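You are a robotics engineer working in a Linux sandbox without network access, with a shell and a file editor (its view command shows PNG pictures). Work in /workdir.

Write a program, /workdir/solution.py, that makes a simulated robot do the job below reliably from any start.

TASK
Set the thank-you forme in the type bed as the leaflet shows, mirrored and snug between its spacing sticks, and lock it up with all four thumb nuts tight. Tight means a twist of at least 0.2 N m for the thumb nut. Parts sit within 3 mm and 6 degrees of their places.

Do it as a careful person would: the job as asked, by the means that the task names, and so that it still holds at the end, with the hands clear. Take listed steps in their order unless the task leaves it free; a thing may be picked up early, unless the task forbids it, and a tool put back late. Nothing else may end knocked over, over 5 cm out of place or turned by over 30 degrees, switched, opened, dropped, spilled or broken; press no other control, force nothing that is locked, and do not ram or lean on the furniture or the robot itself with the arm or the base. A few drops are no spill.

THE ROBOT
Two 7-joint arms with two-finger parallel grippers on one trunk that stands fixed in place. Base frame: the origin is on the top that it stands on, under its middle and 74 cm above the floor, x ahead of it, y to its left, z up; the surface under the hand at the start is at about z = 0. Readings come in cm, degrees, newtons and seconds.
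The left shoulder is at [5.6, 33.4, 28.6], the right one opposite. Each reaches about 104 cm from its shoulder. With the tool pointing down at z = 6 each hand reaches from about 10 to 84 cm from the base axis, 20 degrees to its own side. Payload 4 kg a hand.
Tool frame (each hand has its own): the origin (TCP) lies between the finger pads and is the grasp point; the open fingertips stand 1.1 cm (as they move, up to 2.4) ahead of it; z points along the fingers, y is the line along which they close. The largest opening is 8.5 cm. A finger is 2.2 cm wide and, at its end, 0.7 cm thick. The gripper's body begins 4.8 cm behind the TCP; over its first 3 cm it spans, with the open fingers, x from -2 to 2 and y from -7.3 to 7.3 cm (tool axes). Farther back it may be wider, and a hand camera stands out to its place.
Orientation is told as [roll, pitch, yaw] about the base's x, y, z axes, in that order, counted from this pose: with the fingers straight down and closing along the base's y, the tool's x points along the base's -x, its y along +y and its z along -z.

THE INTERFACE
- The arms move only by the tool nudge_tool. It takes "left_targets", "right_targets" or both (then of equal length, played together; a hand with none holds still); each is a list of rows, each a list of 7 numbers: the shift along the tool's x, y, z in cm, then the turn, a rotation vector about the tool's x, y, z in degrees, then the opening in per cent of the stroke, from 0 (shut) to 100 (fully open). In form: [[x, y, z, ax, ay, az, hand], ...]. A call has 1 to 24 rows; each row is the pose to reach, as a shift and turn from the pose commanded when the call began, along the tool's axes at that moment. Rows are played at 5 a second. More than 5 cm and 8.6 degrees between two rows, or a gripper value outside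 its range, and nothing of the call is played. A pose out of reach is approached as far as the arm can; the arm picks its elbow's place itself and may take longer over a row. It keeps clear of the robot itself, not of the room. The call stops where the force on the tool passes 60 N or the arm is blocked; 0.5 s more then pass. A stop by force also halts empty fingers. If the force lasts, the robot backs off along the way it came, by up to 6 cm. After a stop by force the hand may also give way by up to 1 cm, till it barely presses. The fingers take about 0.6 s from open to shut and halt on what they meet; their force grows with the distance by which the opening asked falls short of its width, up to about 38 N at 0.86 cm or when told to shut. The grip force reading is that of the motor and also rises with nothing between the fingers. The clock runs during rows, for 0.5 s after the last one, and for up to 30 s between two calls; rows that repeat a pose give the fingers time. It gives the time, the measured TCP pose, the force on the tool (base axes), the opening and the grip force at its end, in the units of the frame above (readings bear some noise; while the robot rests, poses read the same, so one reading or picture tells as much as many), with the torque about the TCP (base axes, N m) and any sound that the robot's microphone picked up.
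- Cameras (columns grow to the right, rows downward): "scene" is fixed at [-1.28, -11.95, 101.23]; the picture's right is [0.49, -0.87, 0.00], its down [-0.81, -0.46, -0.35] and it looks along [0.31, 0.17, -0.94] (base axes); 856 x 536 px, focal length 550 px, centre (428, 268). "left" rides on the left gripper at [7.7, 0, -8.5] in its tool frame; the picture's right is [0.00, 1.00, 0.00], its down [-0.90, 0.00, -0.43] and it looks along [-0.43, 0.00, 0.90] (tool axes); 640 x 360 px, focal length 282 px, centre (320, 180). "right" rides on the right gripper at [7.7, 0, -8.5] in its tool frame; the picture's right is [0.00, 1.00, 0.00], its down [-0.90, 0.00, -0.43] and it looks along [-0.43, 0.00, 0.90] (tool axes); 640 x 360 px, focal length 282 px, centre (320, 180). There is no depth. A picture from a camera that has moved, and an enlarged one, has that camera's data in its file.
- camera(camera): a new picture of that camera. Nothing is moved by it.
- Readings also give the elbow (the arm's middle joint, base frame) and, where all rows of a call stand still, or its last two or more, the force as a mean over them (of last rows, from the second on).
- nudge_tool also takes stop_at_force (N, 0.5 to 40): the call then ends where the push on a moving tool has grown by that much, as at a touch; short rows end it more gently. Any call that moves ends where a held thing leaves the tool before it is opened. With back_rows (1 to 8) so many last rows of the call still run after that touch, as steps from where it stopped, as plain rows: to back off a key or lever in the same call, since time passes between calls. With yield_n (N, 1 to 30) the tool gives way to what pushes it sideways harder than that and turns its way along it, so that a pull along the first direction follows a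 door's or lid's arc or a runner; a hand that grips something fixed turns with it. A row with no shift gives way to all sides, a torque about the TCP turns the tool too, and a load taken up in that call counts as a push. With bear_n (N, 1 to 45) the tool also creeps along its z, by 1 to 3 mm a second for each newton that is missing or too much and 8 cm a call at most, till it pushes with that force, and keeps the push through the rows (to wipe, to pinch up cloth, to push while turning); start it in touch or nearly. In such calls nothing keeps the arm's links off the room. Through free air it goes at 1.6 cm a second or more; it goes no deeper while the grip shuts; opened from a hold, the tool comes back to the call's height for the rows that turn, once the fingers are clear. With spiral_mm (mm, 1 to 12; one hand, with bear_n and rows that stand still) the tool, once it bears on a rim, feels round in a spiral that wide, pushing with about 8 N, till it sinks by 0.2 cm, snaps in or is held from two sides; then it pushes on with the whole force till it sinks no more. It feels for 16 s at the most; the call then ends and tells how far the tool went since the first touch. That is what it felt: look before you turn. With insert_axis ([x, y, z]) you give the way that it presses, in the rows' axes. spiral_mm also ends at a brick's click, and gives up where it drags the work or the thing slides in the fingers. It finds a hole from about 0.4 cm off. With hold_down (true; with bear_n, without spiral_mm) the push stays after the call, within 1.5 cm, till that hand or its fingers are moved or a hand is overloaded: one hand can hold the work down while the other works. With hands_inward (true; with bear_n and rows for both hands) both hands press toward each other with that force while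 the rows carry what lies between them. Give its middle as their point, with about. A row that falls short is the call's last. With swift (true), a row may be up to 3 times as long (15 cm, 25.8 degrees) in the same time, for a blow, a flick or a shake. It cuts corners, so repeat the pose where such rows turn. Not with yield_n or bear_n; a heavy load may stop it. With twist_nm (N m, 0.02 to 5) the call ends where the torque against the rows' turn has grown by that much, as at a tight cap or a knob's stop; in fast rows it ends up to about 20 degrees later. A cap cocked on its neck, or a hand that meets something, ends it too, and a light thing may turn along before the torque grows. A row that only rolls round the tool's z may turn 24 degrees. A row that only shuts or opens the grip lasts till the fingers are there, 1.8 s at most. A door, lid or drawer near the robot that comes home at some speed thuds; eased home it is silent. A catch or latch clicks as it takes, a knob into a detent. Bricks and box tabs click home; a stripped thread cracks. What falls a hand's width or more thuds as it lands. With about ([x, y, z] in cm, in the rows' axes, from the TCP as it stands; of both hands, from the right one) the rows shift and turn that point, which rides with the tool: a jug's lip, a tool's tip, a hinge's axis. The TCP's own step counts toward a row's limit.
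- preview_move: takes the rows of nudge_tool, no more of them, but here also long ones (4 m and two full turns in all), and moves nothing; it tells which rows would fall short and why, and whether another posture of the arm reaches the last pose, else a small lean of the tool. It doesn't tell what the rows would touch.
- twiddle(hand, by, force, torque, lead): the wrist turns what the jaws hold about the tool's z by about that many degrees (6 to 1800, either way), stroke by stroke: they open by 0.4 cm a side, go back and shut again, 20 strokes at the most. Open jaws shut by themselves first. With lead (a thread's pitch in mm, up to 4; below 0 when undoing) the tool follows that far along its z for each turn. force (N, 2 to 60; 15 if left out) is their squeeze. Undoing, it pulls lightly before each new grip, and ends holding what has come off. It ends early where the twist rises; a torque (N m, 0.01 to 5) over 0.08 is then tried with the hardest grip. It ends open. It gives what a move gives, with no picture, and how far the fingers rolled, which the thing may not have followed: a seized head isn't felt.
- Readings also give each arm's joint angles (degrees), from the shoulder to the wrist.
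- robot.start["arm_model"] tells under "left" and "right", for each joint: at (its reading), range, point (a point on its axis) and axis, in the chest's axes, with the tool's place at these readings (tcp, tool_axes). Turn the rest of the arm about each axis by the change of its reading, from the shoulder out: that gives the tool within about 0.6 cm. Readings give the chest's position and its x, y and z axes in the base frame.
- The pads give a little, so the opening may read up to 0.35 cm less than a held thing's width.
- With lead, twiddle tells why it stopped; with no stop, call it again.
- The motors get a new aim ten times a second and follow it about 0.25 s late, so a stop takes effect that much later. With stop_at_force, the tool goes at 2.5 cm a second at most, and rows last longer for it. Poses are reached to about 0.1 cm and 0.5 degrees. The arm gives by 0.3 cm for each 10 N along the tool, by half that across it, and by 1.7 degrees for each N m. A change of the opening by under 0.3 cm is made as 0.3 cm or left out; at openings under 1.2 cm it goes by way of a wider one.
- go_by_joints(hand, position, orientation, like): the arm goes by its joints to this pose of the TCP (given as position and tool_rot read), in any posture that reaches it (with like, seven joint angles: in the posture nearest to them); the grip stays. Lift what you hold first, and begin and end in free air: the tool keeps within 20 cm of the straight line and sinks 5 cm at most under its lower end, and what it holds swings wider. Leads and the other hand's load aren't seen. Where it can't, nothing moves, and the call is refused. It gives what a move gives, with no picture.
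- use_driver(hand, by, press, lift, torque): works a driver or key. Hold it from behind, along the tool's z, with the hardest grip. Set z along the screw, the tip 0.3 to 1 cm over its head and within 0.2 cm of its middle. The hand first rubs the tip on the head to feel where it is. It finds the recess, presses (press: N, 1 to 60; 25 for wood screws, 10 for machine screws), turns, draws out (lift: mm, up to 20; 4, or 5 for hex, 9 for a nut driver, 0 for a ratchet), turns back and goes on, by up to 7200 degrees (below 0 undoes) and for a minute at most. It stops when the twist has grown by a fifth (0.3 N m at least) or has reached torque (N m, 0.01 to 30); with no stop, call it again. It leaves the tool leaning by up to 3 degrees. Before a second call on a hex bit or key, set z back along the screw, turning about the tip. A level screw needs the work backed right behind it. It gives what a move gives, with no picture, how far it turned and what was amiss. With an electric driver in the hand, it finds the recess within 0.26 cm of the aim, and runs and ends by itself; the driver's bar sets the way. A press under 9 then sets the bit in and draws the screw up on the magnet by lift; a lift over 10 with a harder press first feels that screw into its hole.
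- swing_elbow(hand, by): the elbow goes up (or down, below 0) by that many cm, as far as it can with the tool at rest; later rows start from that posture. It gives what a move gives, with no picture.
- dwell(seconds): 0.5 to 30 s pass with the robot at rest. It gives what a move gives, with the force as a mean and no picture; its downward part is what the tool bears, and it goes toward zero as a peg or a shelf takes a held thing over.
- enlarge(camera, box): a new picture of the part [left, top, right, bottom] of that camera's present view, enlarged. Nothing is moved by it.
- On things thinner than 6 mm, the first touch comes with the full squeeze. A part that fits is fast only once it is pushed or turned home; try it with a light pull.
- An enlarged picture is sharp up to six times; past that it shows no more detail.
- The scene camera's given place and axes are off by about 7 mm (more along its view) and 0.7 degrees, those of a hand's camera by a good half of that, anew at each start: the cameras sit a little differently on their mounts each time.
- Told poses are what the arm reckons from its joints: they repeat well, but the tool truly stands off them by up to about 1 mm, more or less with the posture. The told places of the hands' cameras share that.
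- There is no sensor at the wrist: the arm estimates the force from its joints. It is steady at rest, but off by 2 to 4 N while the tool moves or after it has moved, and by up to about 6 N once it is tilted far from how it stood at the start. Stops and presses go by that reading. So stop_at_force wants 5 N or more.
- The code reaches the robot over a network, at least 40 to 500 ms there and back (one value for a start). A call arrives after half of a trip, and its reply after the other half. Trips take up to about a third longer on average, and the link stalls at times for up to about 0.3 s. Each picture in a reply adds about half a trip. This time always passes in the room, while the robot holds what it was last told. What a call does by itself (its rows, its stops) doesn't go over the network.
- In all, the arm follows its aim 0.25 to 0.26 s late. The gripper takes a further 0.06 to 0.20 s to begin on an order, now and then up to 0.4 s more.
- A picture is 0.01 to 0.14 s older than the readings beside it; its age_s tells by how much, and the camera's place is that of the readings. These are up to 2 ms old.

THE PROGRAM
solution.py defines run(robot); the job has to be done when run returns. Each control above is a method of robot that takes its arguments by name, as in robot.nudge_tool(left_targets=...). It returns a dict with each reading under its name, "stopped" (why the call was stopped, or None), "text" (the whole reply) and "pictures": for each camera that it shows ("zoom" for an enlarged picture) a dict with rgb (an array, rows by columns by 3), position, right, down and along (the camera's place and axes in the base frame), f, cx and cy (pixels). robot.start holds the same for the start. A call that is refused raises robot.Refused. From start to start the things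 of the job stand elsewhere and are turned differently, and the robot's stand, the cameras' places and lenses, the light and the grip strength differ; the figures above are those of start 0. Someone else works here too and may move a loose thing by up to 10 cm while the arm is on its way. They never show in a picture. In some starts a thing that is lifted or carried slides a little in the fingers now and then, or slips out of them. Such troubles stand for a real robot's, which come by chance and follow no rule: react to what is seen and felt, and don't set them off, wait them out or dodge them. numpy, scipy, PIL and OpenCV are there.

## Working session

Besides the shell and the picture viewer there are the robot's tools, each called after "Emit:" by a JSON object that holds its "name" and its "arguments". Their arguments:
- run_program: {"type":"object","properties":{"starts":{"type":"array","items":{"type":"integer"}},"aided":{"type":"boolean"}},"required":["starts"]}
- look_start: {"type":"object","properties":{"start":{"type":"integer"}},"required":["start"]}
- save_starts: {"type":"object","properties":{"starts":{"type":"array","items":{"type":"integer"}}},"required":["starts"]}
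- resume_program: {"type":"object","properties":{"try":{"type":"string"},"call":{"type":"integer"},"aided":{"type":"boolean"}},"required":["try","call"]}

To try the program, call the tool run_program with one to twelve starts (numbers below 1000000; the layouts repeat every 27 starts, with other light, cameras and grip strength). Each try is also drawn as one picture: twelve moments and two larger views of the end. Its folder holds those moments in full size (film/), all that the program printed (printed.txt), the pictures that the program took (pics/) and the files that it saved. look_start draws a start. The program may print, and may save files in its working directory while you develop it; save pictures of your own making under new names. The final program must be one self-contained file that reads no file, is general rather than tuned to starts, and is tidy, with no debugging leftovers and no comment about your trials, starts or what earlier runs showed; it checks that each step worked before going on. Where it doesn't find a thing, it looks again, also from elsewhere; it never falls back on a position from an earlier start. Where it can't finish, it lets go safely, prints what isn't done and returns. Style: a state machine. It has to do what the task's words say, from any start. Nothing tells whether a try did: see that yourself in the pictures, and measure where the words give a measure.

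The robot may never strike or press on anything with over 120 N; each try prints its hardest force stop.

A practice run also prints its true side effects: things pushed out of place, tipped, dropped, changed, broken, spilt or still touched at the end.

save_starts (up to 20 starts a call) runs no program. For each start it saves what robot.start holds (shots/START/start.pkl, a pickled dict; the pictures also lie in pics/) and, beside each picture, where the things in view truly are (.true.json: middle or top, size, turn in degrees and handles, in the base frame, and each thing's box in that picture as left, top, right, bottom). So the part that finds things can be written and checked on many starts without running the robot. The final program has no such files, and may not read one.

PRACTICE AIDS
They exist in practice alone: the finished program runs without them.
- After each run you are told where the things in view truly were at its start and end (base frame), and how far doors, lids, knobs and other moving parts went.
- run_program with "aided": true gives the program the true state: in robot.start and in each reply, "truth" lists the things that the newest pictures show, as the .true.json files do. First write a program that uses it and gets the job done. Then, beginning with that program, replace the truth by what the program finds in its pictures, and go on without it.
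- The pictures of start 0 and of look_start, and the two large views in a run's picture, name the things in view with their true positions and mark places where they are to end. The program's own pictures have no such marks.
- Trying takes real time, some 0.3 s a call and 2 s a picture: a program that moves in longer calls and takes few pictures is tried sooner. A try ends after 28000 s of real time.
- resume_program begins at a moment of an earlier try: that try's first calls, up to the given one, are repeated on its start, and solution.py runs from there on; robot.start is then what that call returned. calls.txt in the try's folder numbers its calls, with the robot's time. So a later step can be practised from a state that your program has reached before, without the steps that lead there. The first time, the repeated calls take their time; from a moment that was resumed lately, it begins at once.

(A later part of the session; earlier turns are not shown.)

Emit:
{"name": "run_program", "arguments": {"starts": [273], "aided": true}}

```text
start 273: the program ran to its end; ended at 252 s after 135 calls; force stops 0; side effects: none; picture: runs/052_start273/film.png
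truly, at the start (base frame, cm): spacing stick middle [11.9, 19.3, 0.7], turned -136.0 degrees; letter t type middle [59.7, 49.7, 1.7], turned -161.0 degrees; letter h type middle [73.3, 46.9, 1.7], turned 19.0 degrees; letter a type middle [51.7, 54.4, 1.7], turned -158.0 degrees; letter n type middle [63.1, 58.3, 1.7], turned -161.0 degrees; letter k type middle [56.2, 41.2, 1.7], turned 17.0 degrees; spacing stick middle [15.7, 17.3, 0.7], turned -124.0 degrees; heart ornament middle [71.0, 53.6, 1.7], turned -165.0 degrees; letter y type middle [67.6, 45.0, 1.7], turned -161.0 degrees; letter o type middle [57.4, 56.3, 1.7], turned -159.0 degrees; letter u type middle [54.0, 47.8, 1.7], turned 19.0 degrees; heart ornament middle [68.8, 60.2, 1.7], turned 23.0 degrees; spacing stick middle [27.7, 13.3, 0.7], turned -117.0 degrees; lock bar middle [21.1, 39.7, 0.7], turned -24.0 degrees; lock bar middle [18.2, -10.4, 0.7], turned -17.0 degrees; thumb nut middle [5.4, 19.2, 0.8], turned -135.0 degrees
truly, at the end (base frame, cm): spacing stick middle [11.9, 19.3, 0.7], turned -136.0 degrees; letter t type middle [39.8, 20.4, 2.2], turned -135.0 degrees; letter h type middle [73.3, 46.9, 1.7], turned 19.0 degrees; letter a type middle [51.7, 54.4, 1.7], turned -158.0 degrees; letter n type middle [63.1, 58.3, 1.7], turned -161.0 degrees; letter k type middle [56.2, 41.2, 1.7], turned 17.0 degrees; spacing stick middle [15.7, 17.3, 0.7], turned -124.0 degrees; heart ornament middle [71.0, 53.6, 1.7], turned -165.0 degrees; letter y type middle [67.6, 45.0, 1.7], turned -161.0 degrees; letter o type middle [57.4, 56.3, 1.7], turned -159.0 degrees; letter u type middle [54.0, 47.8, 1.7], turned 19.0 degrees; heart ornament middle [68.8, 60.2, 1.7], turned 23.0 degrees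; spacing stick middle [45.2, 22.5, 1.7], turned -135.0 degrees; lock bar middle [21.1, 39.7, 0.7], turned -24.0 degrees; lock bar middle [18.2, -10.4, 0.7], turned -17.0 degrees; thumb nut middle [5.4, 19.2, 0.8], turned -135.0 degrees
```

```bash
cd /workdir/runs; d=$(ls -d 052_*); sed -n '/STATE survey/,$p' $d/log.txt | grep -v "^   #\|^    H\|type d(\|heart o" | cut -c1-210 | head -90
```

```text
STATE survey  #65 real 72
 case (62.52 50.62 0.00 y18.9 t0.0) found ['A', 'E', 'H', 'K', 'N', 'O', 'R', 'T', 'U', 'Y', 'b nut', 'b nut', 'b nut', 'b nut', 'heart', 'heart', 'k bar', 'k bar', 'stick', 'stick', 'stick']
  thing E (65.33 51.62 1.66 y18.9 t0.0) q0.91 
  thing R (61.91 43.02 1.66 y15.8 t0.0) q0.95 
  thing thumb nut (5.47 19.24 0.80 y164.4 t0.0) q0.96 ~thumb n d(0.07 0.04 -0.00) y119 tilt0
  thing spacing stick (11.94 19.29 0.70 y43.5 t0.0) q0.96 ~spacing d(0.04 -0.01 -0.00) y-1 tilt0
  thing spacing stick (15.68 17.30 0.70 y55.5 t0.0) q1.00 ~spacing d(-0.02 -0.00 -0.00) y-1 tilt0
  thing lock bar (21.19 39.74 0.65 y156.3 t0.0) q1.00 ~lock ba d(0.09 0.04 -0.05) y0 tilt0
  thing spacing stick (27.71 13.27 0.70 y62.3 t0.0) q0.98 ~spacing d(0.01 -0.03 -0.00) y-1 tilt0
  thing thumb nut (9.21 5.53 0.80 y-4.4 t0.0) q0.92 
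  thing thumb nut (6.55 10.65 0.80 y5.2 t0.0) q0.98 
  thing thumb nut (32.12 8.04 0.80 y-5.0 t0.0) q0.99 
  thing lock bar (18.24 -10.42 0.65 y162.5 t0.0) q1.00 ~lock ba d(0.04 -0.02 -0.05) y-0 tilt0
STATE choose spacing stick 1 #76 real 85
 plan spacing stick right put_down cost 0 w1.2 open 2.6 (27.71 13.27 2.73 y62.3 t0.0) -> (44.00 24.22 1.70 y45.1 t0.0) lean  t0.0)
STATE approach spacing stick 1 #76 real 86
 seen spacing stick (27.66 13.33 0.69 y62.4 t0.0) q0.98 ~spacing d(-0.04 0.03 -0.01) y-1 tilt0
STATE pick spacing stick 1 #79 real 89
STATE carry spacing stick 1 #81 real 92
  fit measure_hold spacing stick [-0.0, -0.01, 0.11, -0.0, -0.05, -0.02] q0.93
  fit measure_hold spacing stick [0.01, -0.01, 0.0, -0.0, 0.0, -0.04] q0.88
 hold spacing stick (44.03 24.17 5.30 y44.9 t0.1) q0.00 ~spacing d(0.03 -0.03 0.00) y-0 tilt0
  fit look_at_bed bed [0.02, -0.02, -0.03, -0.0, 0.0, -0.07] q0.75
STATE put_down spacing stick 1 #85 real 98
STATE choose spacing stick 1 #88 real 103
STATE push_stick spacing stick 1 #88 real 103
  fit look_at_bed bed [0.03, 0.03, 0.01, 0.0, 0.0, 0.03] q0.82
 seen spacing stick (44.09 24.38 1.66 y44.9 t0.0) q0.82 ~spacing d(0.09 0.08 -0.04) y-0 tilt0
PUSH [0.49 2.18] room 0.15
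STATE check spacing stick 1 #105 real 135
  fit look_at_bed bed [-0.04, 0.03, -0.03, -0.0, 0.0, 0.03] q0.85
  fit look_at_slot spacing stick [0.06, 0.03, -0.01, -0.0, 0.0, 0.07] q0.92
STATE accept spacing stick 1 #107 real 136
STATE choose T in line 1 #107 real 136
 plan T left put_down cost 0 w3.4 open 4.8 (59.64 49.67 3.57 y18.9 t0.0) -> (38.92 21.70 2.12 y45.1 t0.0) lean  t0.0)
STATE approach T in line 1 #107 real 137
STATE pick T in line 1 #111 real 144
STATE carry T in line 1 #113 real 147
  fit measure_hold T [0.02, -0.04, 0.03, -0.0, 0.82, -0.03] q0.75
  fit measure_hold T [0.04, -0.04, 0.0, -0.01, 0.09, -0.03] q0.71
  fit look_at_bed bed [-0.07, -0.01, -0.04, -0.0, -0.0, 0.02] q0.66
  fit look_at_bed bed [-0.08, -0.02, -0.05, -0.0, -0.0, 0.01] q0.70
STATE put_down T in line 1 #119 real 159
STATE choose T in line 1 #122 real 165
 plan T left slide_sort cost 0 w3.4 open 4.8 (38.99 21.83 4.81 y45.1 t0.0) -> (39.77 20.35 2.11 y45.1 t0.0) lean  t0.0)
STATE approach T in line 1 #122 real 165
  fit look_at_bed bed [-0.0, -0.01, -0.03, -0.0, -0.0, 0.01] q0.79
STATE pick T in line 1 #126 real 168
STATE slide_sort T in line 1 #128 real 171
STATE check T in line 1 #131 real 177
  fit look_at_bed bed [0.0, 0.01, -0.04, -0.0, -0.0, 0.0] q0.81
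  fit look_at_slot T [-0.02, 0.03, 0.01, 0.01, -0.01, -0.0] q0.97
STATE accept T in line 1 #133 real 179
STATE finish T in line 1 #133 real 179
PRINT Not done: H in line 1, A in line 1, N in line 1, K in line 1, spacing stick 2, heart in line 2, Y in line 2, O in line 2, U in line 2, heart in line 2, spacing stick 3, side lock bar, foot lock bar, thumb
BED 41.008846666417774 17.481667072200185 45.0917490437933
END real 182
```

```bash
cd /workdir/dev; ls; cat mk.sh; cat ed.py; wc -l p?_*.py; cat p4_job.py | sed -n 1,420p
```

```text
cal0.npy
core.py
core_old.py
cs.py
cs2.py
dry.py
dry.sh
e.py
e1.py
e10.py
e11.py
e12.py
e2.py
e3.py
e4.py
e46.py
e47.py
e5.py
e6.py
e7.py
e8.py
e9.py
ed.py
ex.py
exv.py
final_v1.py
final_v2.py
final_v3.py
hooks.py
hooks_run.py
hooks_survey.py
k239.py
k239b.py
l1.py
l2.py
l3.py
l4.py
l5.py
l6.py
l7.py
l8.py
l9.py
last.py
lay.pkl
lay.py
lib0.py
m1.py
m2.py
m3.py
mc1.py
mc2.py
mc3.py
meas.py
mk.sh
mkinj.py
mkres.py
mont.py
old12
old13
old14
old19
old21
old24
old25
old38
old45
p1_model.py
p2_vision.py
p3_arm.py
p4_job.py
pm.py
q1.py
q2.py
q3.py
rl.py
sil13.pkl
sl.sh
slides.py
sm.py
t1.py
t10.py
t11.py
t12.py
t13.py
t14.py
t15.py
t16.py
t17.py
t18.py
t19.py
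t2.py
t3.py
t4.py
t5.py
t6.py
t7.py
t8.py
t9.py
tq.py
tq2.py
tq3.py
trk.py
truebeds.pkl
why.py
x1.py
x10.py
x11.py
x12.py
x13.py
x14.py
x2.py
x3.py
x4.py
x5.py
x6.py
x7.py
x8.py
x9.py
x_inj.py
x_res.py
cd /workdir/dev; cat p1_model.py p2_vision.py p3_arm.py p4_job.py > core.py
if [ "$1" = final ]; then cp core.py ../solution.py; else cat core.py hooks.py hooks_run.py $@ > ../solution.py; fi
python3 -c "import ast;ast.parse(open('/workdir/solution.py').read())"
def rep(f,a,b,n=1):
    s=open(f).read(); assert s.count(a)>=1,('missing',a[:60]); assert n!=1 or s.count(a)==1,('many',a[:60]); open(f,'w').write(s.replace(a,b))
def between(f,a,b,new):
    s=open(f).read(); i=s.index(a); j=s.index(b,i+1) if b else len(s); open(f,'w').write(s[:i]+new+s[j:])
M,V,A,J='p1_model.py','p2_vision.py','p3_arm.py','p4_job.py'
  338 p1_model.py
  372 p2_vision.py
  309 p3_arm.py
  951 p4_job.py
 1970 total
# ---------------------------------------------------------------- gripping

UP = np.array([0, 0, 1.0])
SMALL_LEANS, LARGE_LEANS = range(-35, 36, 5), range(-60, 61, 5)


def twins(shape, pose):
    """The poses in which a part looks the same as in this one."""
    step = {"stick": 180, "nut": 30}.get(shape.kind, 360)
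    return [pose @ turn(z=yaw) for yaw in range(0, 360, step)]


def deviation(shape, pose, goal):
    """How far a part is from a goal, as a shift and a turn in the goal's axes."""
    if shape is NUT:
        pose = pose @ turn(z=-heading((inv(goal) @ pose)[:, 0]))
    if shape.name in (STICK.name, "H", "O") and pose[:3, 0] @ goal[:3, 0] < 0:
        pose = pose @ turn(z=180)
    return between(goal, pose)


def settled(thing):
    """The thing as it would lie flat, with the least turn."""
    axes = thing.pose[:3, :3].T
    if thing.shape is NUT:
        axes = [axes[2], unit(np.cross(axes[2], np.cross(UP, axes[2])))]
    axis = max([*axes, *np.negative(axes)], key=lambda axis: axis[2])
    tilt = unit(np.cross(axis, UP)) * np.degrees(np.arccos(min(axis[2], 1)))
    return Thing(thing.shape, moved(thing.pose, (0, 0, 0, *tilt)))


def righted(thing):
    """A tumbled thing after the quarter turn that brings it nearer to standing right way up."""
    pose = settled(thing).pose
    axes = [np.cross(pose[:3, 2], UP), pose[:3, 1], pose[:3, 2]]
    axis = next(axis for axis in axes
                if norm(axis[:2]) > 0.9 and np.abs(axis @ pose[:3, :3]) @ thing.shape.size < STROKE)
    return Thing(thing.shape, moved(pose, (0, 0, 0, *(90 * axis))))


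@dataclass
class Grip:
    """A way to hold a part: its pose in the tool's frame, and its width between the pads.

    With a cant, the hand is tipped toward one finger as it takes the part."""
    cost: float
    held: np.ndarray
    width: float
    cant: float

    def tool(self, pose):
        return pose @ inv(self.held)

    def taking(self, pose):
        tips = shift(z=fingertip(self.width))
        return self.tool(pose) @ tips @ turn(x=self.cant) @ inv(tips)


def grips(thing, tips, leans=None, cants=(0,)):
    """Ways to grip a thing from above, with the fingertips at these heights over its foot.

    Without leans the grip is square: upright, in the middle and across the thing's own y."""
    flat = settled(thing)
    shape, pose, foot = flat.shape, flat.pose, flat.foot
    height = 2 * (pose[2, 3] - foot)
    if shape is not NUT:
        jaws = [(12 * (axis != 1), heading(pose[:, axis]), shape.size[axis])
                for axis in (range(3) if leans else [1])
                if abs(pose[2, axis]) < 0.5 and shape.size[axis] < STROKE]
    elif abs(pose[2, 2]) < 0.5:
        jaws = [(0, heading(pose[:, 2]) + 90, shape.size[0])]
    else:
        jaws = [(0, heading(pose[:, 0]) + yaw, shape.size[0]) for yaw in range(0, 180, 30)]
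    far = 2.5 if shape.size[0] > STROKE > height else 0.45
    found = []
    for (cost, yaw, width), side, tip, lean, offset, cant in product(
            jaws, (-90, 90), tips, leans or [0], (0, far, -far) if leans else [0], cants):
        level = foot + max(tip, 0.2 + 1.1 * abs(np.sin(np.radians(lean))) + 0.4 * abs(cant), height - 3.5)
        tool = (shift(*pose[:2, 3], level) @ turn(z=yaw + side) @ shift(offset) @ turn(y=lean)
                @ DOWN @ shift(z=-fingertip(width)))
        found.append(Grip(cost + 12 * (offset != 0) + 15 * (tip != tips[0]) + 40 * abs(cant),
                          inv(tool) @ pose, width, 50 * cant / (width + 1.5)))
    return found


def carrying_grips(thing, leans=SMALL_LEANS, cants=(0,)):
    return grips(thing, (0.75, 1.35) if thing.shape.kind == "sort" else (0.3, 0.85), leans, cants)


def touches(thing):
    """Ways to set the shut fingertips on the middle of a thing's highest face or edge."""
    points = apply(thing.pose, thing.shape.body)
    top = shift(*points[points[:, 2] > points[:, 2].max() - 0.2].mean(axis=0))
    tools = [top @ shift(z=1.1 * abs(np.sin(np.radians(lean)))) @ turn(z=yaw) @ turn(y=lean) @ DOWN
             @ shift(z=-fingertip(0)) for yaw, lean in product(range(0, 360, 15), SMALL_LEANS)]
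    return [Grip(0, inv(tool) @ thing.pose, 0, 0) for tool in tools]


def hand_room(tool, width, opening, boxes):
    """The least distance of the hand from the boxes while the fingers move from a width to an opening."""
    fingers = apply(tool, [point for gap in np.linspace(width, opening, 3) for point in finger_points(gap)])
    centres = np.vstack([fingers, apply(tool, HAND_BALLS[3:, :3])])
    radii = np.r_[np.zeros(len(fingers)), HAND_BALLS[3:, 3]]
    return np.min(np.array([centres[:, 2], *(box_distance(centres, *box) for box in boxes)]) - radii)


@dataclass
class Transfer:
    """A planned move of the present thing, and the state that ends it."""
    arm: Arm
    grip: Grip
    opening: float
    goal: np.ndarray
    finish: object


# ---------------------------------------------------------------- the job

# Where to look for parts, in the bed's frame: beside it, then before it and on its other side.
SURVEY = [(38, 12), (8, 32), (-14, 6), (-16, 28), (-37, 26), (-36, 2)]
CLEAR_HEIGHT = 8      # of the hand over a grip, on its way to it or from it
HOVER_HEIGHT = 3      # of the hand over a grip, for the last look at the part
CARRY_HEIGHT = 4.6    # of a carried part's foot over the table: over the studs and nuts
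SLACK = 0.2           # how far each finger opens to let go
SNUG = 0.12           # how far past touching a push is aimed; the arm gives by that much
THREAD = 0.6          # how far a nut runs down its stud
SEATED, TIGHT = 0.25, 0.5     # torques on a nut in N m, with a margin for the error of the reading
LAST_PULL = 66        # over two facets of a nut's rim, so that even a slipping grip gives all that it can
FIRM_GRIP = 35        # newtons; a weaker grip slips on a nut not far above the torque that is asked
MOST_TRIES, MOST_TROUBLES = 16, 20


def around(point, radius):
    return np.add(point, np.c_[circle(radius, corners=8), np.zeros(8)])


def works_at(arm, tool):
    return arm.reaches(tool) and arm.reaches(raised(tool, CLEAR_HEIGHT))


class Job:
    """The state machine. Each state is a method that returns the next one."""

    def __init__(self, robot):
        self.rig = Rig(robot)
        self.arm = self.rig.arms[0]
        self.slots = leaflet_slots()
        self.bed = self.leaflet = self.case = None
        self.things, self.survey_views = [], []
        self.slot = self.thing = self.transfer = self.missing = None
        self.jammed = False
        self.troubles = 0

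    def run(self):
        state = self.find_bed
        while state:
            try:
                state = state()
            except (Trouble, ValueError, cv2.error) as trouble:
                print(f"{state.__name__}: {trouble}")
                self.troubles += 1
                if state == self.finish:
                    break
                state = self.recover if self.troubles < MOST_TROUBLES else self.finish
        left = [slot.label for slot in self.slots if not slot.done]
        print(f"Not done: {', '.join(left)}." if left else "The forme is set and locked up.")

    # ---- what is known of the table

    def placed(self, slot):
        """The part of a slot as it sits when it is in place."""
        return Thing(slot.shape, self.bed @ slot.pose)

    def known(self, kind=None):
        """The loose and the placed parts, or those of one kind."""
        things = self.things + [self.placed(slot) for slot in self.slots if slot.filled]
        return [thing for thing in things if thing is not self.thing and kind in (None, thing.shape.kind)]

    def higher_than(self, thing):
        return [other for other in self.known() if other.pose[2, 3] > thing.pose[2, 3] + 0.25]

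    def is_new(self, thing):
        return all(norm(thing.pose[:3, 3] - old.pose[:3, 3]) > 1.1 for old in self.known(thing.shape.kind))

    def lacks(self, shape):
        return (sum(thing.shape is shape for thing in self.things)
                < sum(slot.shape is shape and not slot.filled for slot in self.slots))

    def in_bed(self, pose, margin=0):
        offset = (inv(self.bed) @ pose)[:2, 3] - BED_MIDDLE[:2]
        return bool(np.all(np.abs(offset) < BED.size[:2] / 2 + margin))

    def on_table(self, pose):
        """Whether a place is off the robot and the leaflet, whose pictures look like the parts."""
        return all(box_distance(pose[:3, 3], *box[:2]) > -0.5 for box in self.rig.obstacles)

    def floor(self, pose):
        """The level of the table, the case's floor or the bed's plate under a pose."""
        if self.in_bed(pose):
            return PLATE_Z
        return float(levels(pose[:3, 3], [(self.case.pose, CASE.size)] if self.case else []))

    def boxes(self, pose, radius=14):
        """What stands round a pose, the present thing apart."""
        boxes = [(self.bed @ place, size) for place, size in BED_BOXES]
        boxes += [(self.case.pose @ place, size) for place, size in CASE_BOXES if self.case]
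        boxes += [(thing.pose, size) for thing in self.known() for size in thing.shape.boxes]
        return [box for box in boxes if box_distance((*pose[:2, 3], 1), *box) < radius]

    def remember(self, seen):
        for thing in seen:
            if not any(slot.filled and slot.shape is thing.shape and apart(self.bed @ slot.pose, thing.pose) < 1.5
                       for slot in self.slots):
                self.things = [old for old in self.things if apart(old.pose, thing.pose) > 1.1] + [thing]

    def lose(self, shape, place):
        """Forgets the present thing and has it looked for, starting at a place."""
        self.things = [thing for thing in self.things if thing is not self.thing]
        self.missing = shape, np.array([*place[:2, 3], 0])
        return self.search

    @property
    def hemmed_in(self):
        """Whether both lock bars are in, so that the sorts and sticks cannot leave their places."""
        return all(slot.filled for slot in self.slots if slot.shape is BAR)

    def doubt_forme(self):
        """Marks the parts of the open forme that can be seen whole, to be looked at again."""
        for slot, following in zip(self.slots, self.slots[1:]):
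            shown = slot.shape.kind == "sort" or slot.shape is STICK and not following.filled
            slot.doubted = slot.filled and shown and not self.hemmed_in

    def sits_in(self, slot, thing):
        """Whether a thing, if seen at all, is in a slot: with a margin to spare until the lock bars hem it in."""
        if thing is None:
            return False
        error = deviation(slot.shape, thing.pose, self.bed @ slot.pose)
        if slot.shape is NUT:
            return norm(error[:2]) < 0.5 and error[2] < THREAD + 0.4 and thing.pose[2, 2] > 0.95
        tolerance = 0.3 if slot.shape is BAR or self.hemmed_in else 0.22
        return norm(error[:2]) < tolerance and error[2] < 0.3 and norm(error[3:]) < 3

    def before_slot(self, thing):
        """Whether a sort or stick stands on the plate, ready to be slid into its slot."""
        x, y, z, *turned = deviation(thing.shape, thing.pose, self.bed @ self.slot.pose)
        return (thing.shape.kind in ("sort", "stick") and thing.upright
                and -0.4 < x < 2.5 and -0.4 < y < 4.6 and abs(z) < 0.3 and norm(turned) < 12)

    def has_room(self, thing, poses):
        """Whether the thing would stand clear of everything else in each of these poses."""
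        points = np.add([apply(pose, thing.shape.body) for pose in poses], (0, 0, 0.3))
        obstacles = self.rig.obstacles + [(*box, 0) for box in self.boxes(poses[0], 20)]
        return all(box_distance(points, pose, size).min() > rounding for pose, size, rounding in obstacles)

    def free_spots(self, thing):
        """Poses for a thing on bare table, near it and toward the bed first."""
        bare = [(view, view.mask("table")) for view in self.survey_views]
        grid = np.array(list(product(np.linspace(-1, 1, 9), repeat=3))) * (thing.shape.size / 2 + 2.5)
        middle = apply(self.bed, BED_MIDDLE)[:2]
        places = sorted(product(np.arange(18, 60, 3.0), np.arange(-45, 50, 3.0)),
                        key=lambda place: norm(place - thing.pose[:2, 3]) + 0.5 * norm(place - middle))
        for place, yaw in product(places, (0, 45, -45, 90, -90, 135, -135, 180)):
            pose = turn(z=yaw) @ thing.pose
            pose[:3, 3] = *place, thing.pose[2, 3] - thing.foot
            area = apply(pose, grid) * (1, 1, 0)
            if (np.any([sample(mask, view.project(area)[None])[0] for view, mask in bare], axis=0).all()
                    and all(box_distance(area + (0, 0, 0.7), *box[:2]).min() > 0.6
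                            for box in self.boxes(pose) + self.rig.obstacles)):
                yield pose

    # ---- looking

    def look_at(self, point, height, unlike=()):
        """Brings a camera over the point: as squarely as it can, or else from other sides than these views."""
        sights = [(point - view.pose[:3, 3])[:2] / height for view in unlike]
        options = []
        for arm, yaw, lean, ahead, aside in product(self.rig.arms, range(0, 360, 30), (0, 12, -12, 24, -24),
                                                    (0.15, 0.45), (0, 0.4, -0.4)):
            outward = heading(point - arm.shoulder)
            attitude = turn(z=outward) @ turn(y=lean) @ turn(z=yaw - outward) @ DOWN
            sight = apply(turn(z=yaw), (ahead, aside, -1))
            x, y, z = sight @ (attitude @ CAMERA)[:3, :3]
            tool = shift(*(point - sight * height - apply(attitude, CAMERA[:3, 3]))) @ attitude
            if abs(x / z) < 0.55 and -0.12 < y / z < 0.1 and arm.reaches(tool, 2):
                slant = -min(norm(sight[:2] - other) for other in sights) if sights else norm(sight[:2])
                options.append((60 * slant + abs(lean) + self.effort(arm, tool), arm, tool))
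        if not options:
            raise Trouble("no camera can be brought there")
        _, arm, tool = min(options, key=lambda option: option[0])
        self.arm, arm.opening = arm, STROKE
        arm.travel(tool)

    def look_at_bed(self, radius=0):
        """Renews the bed's pose from where the hand is, searching within a radius. Tells whether it was seen."""
        view = self.arm.look(apply(self.bed, BED_MIDDLE + BED.corners * (1 + radius / 10)))
        level = raised(self.bed, -self.bed[2, 3])
        view.hide(self.known())
        if self.arm.holding:
            view.hide([Thing(self.thing.shape, self.arm.pose @ self.transfer.grip.held)])
        bed = fit(BED, level, [view], (0.1, 0.1, 0.03, 0.02, 0.02, 0.1), 0.3)
        if bed.quality < 0.7:
            nearby = [level @ shift(*step) for step in product(range(-radius, radius + 1, 3), repeat=2)]
            pushed = best_fit(BED, nearby, [view], (1, 1, 0.03, 0.02, 0.02, 3), 2)
            bed = pushed if pushed.quality > max(0.7, bed.quality + 0.15) else bed
        if bed.quality > GOOD_FIT:
            self.bed = shift(*bed.pose[:3, 3]) @ turn(z=heading(bed.pose[:, 0]))
        return bed.quality > GOOD_FIT

    def overlook_bed(self):
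        """Looks down on the whole bed, which may have been pushed out of its place."""
        self.look_at(apply(self.bed, (7, 6, PLATE_Z)), 26)
        self.look_at_bed(9)

    def scan(self, point, height, radius, sorts):
        """Looks down on the table round a point. Returns the view, if any, and the parts that lie flat."""
        try:
            self.look_at(point, height)
        except Trouble:
            return None, []
        view = self.arm.look(around(point, radius))
        self.survey_views = (self.survey_views + [view])[:14]
        for pose, length, width in view.blobs("case", 0):
            if abs(length - CASE.size[0]) < 3 and abs(width - CASE.size[1]) < 3:
                case = best_fit(CASE, [pose, pose @ turn(z=90)], [view], reach=2)
                if case.quality > GOOD_FIT and view.shows(apply(case.pose, CASE.edges[:, 0])).mean() > 0.76:
                    self.case = case
        seen = find_plain_parts(view, self.floor)
        for rivals in islice(match_glyphs(view, point, radius, self.floor), 18) if sorts else ():
            place = rivals[0].pose[:3, 3]
            if self.on_table(rivals[0].pose):
                seen += find_sorts(self.arm.look(around(place, 3.5)), place, 1.5, self.floor)
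        return view, sorted((thing for thing in seen if self.on_table(thing.pose)), key=lambda thing: thing.quality)

    def silhouettes(self, shape, pose, views):
        supports = [(place, size) for place, size in self.boxes(pose, shape.size.max() / 2 + 2)
                    if max(size[:2]) > 0.6 or shape is not BAR]
        return Silhouettes(shape, views, self.known(shape.kind), supports)

    def examine(self, shape, pose):
        """Looks at a place from three sides. Returns the new part there, whichever way up it lies, or None."""
        point, views = np.array([*pose[:2, 3], 2]), []
        for _ in range(3):
            self.look_at(point, 20, views)
            views.append(self.arm.look(around(point, shape.size.max() / 2 + 3)))
        silhouettes = self.silhouettes(shape, pose, views)
        thing = silhouettes.anywhere(pose)
        if thing.quality < FAIR_FIT or not self.is_new(thing):
            return None
        if shape.kind != "sort":
            thing = silhouettes.sharpened(thing.pose)
            if shape is not NUT and thing.pose[2, 2] < 0:
                thing.pose = thing.pose @ turn(y=180)
        elif thing.pose[2, 2] > 0.99:
            flat = settled(thing)
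            support = levels(apply(flat.pose, 0.85 * shape.body), silhouettes.supports).max()
            flat.pose = raised(flat.pose, support - flat.foot)
            return next(filter(None, (self.see_again(view, flat) for view in views)), None)
        return thing if thing.quality > FAIR_FIT else None

    def see_again(self, view, thing):
        """The thing as the view shows it near its known pose, or None."""
        shape = thing.shape
        if shape.kind == "sort" and not thing.upright:
            seen = self.silhouettes(shape, thing.pose, [view]).near(thing.pose)
            return seen if seen.quality > FAIR_FIT else None
        view.hide(self.higher_than(thing))
        if shape.kind == "sort":
            sorts = find_sorts(view, thing.pose[:3, 3], 1.2, lambda _: thing.foot)
            seen = next((sort for sort in sorts if sort.shape is shape), None)
        else:
            seen = best_fit(shape, lookalikes(shape, thing.pose), [view])
        if seen is None or seen.quality < FAIR_FIT:
            return None
        # An H all but looks the same turned round; the first close looks settle which way it lies.
        if shape.name != "H" or self.in_bed(seen.pose) or self.slot.tries > 4:
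            seen.pose = thing.pose @ motion(deviation(shape, seen.pose, thing.pose))
        return seen

    def look_at_slot(self, slot):
        """The slot's part as a picture from where the hand is shows it near its place, or None."""
        goal = self.placed(slot)
        view = self.arm.look(goal.surroundings())
        view.hide(self.higher_than(goal))
        if slot.shape is NUT:
            seen = best_fit(NUT, [goal.pose, raised(goal.pose, THREAD)], [view], (0.04, 0.04, 0.5, 0.1, 0.1, 1), 0.3)
            slot.tight = slot.tight and seen.pose[2, 3] < goal.pose[2, 3] + THREAD / 2
        else:
            seen = fit(slot.shape, goal.pose, [view], reach=0.3)
        return seen if seen.quality > FAIR_FIT else None

    def look_twice(self, slot):
        """The slot's part as it is seen from where the hand is, or else from right above it, or None."""
        seen = self.look_at_slot(slot)
        if self.sits_in(slot, seen):
            return seen
        self.look_at(self.placed(slot).pose[:3, 3], 20)
        self.look_at_bed()
        return self.look_at_slot(slot)

    def measure_hold(self):
        """Sees how the thing sits in the fingers, in which it may have slid."""
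        arm, grip, shape = self.arm, self.transfer.grip, self.thing.shape
        if not arm.holding:
            raise Trouble(f"the {shape.name} has left the fingers")
        pads = arm.pose @ shift(z=fingertip(grip.width) - 0.5)
        from_pads = inv(pads) @ arm.pose @ grip.held
        view = arm.look(apply(pads @ from_pads, 1.2 * shape.corners))

        def local_pose(x, view):
            return inv(view.pose) @ pads @ motion(x) @ from_pads

        x, quality = fit_edges(shape, [view], local_pose, (0.3, 0.03, 0.3, 0.1, 0.3, 0.2), 0.5)
        if x[2] < 0.25:
            x, quality = fit_edges(shape, [view], local_pose, (0.3, 0.03, 0.005, 0.1, 0.1, 0.2), 0.25)
        if quality > 0.45:
            grip.held = inv(arm.pose) @ pads @ motion(x) @ from_pads

    # ---- planning

    def effort(self, arm, tool):
```

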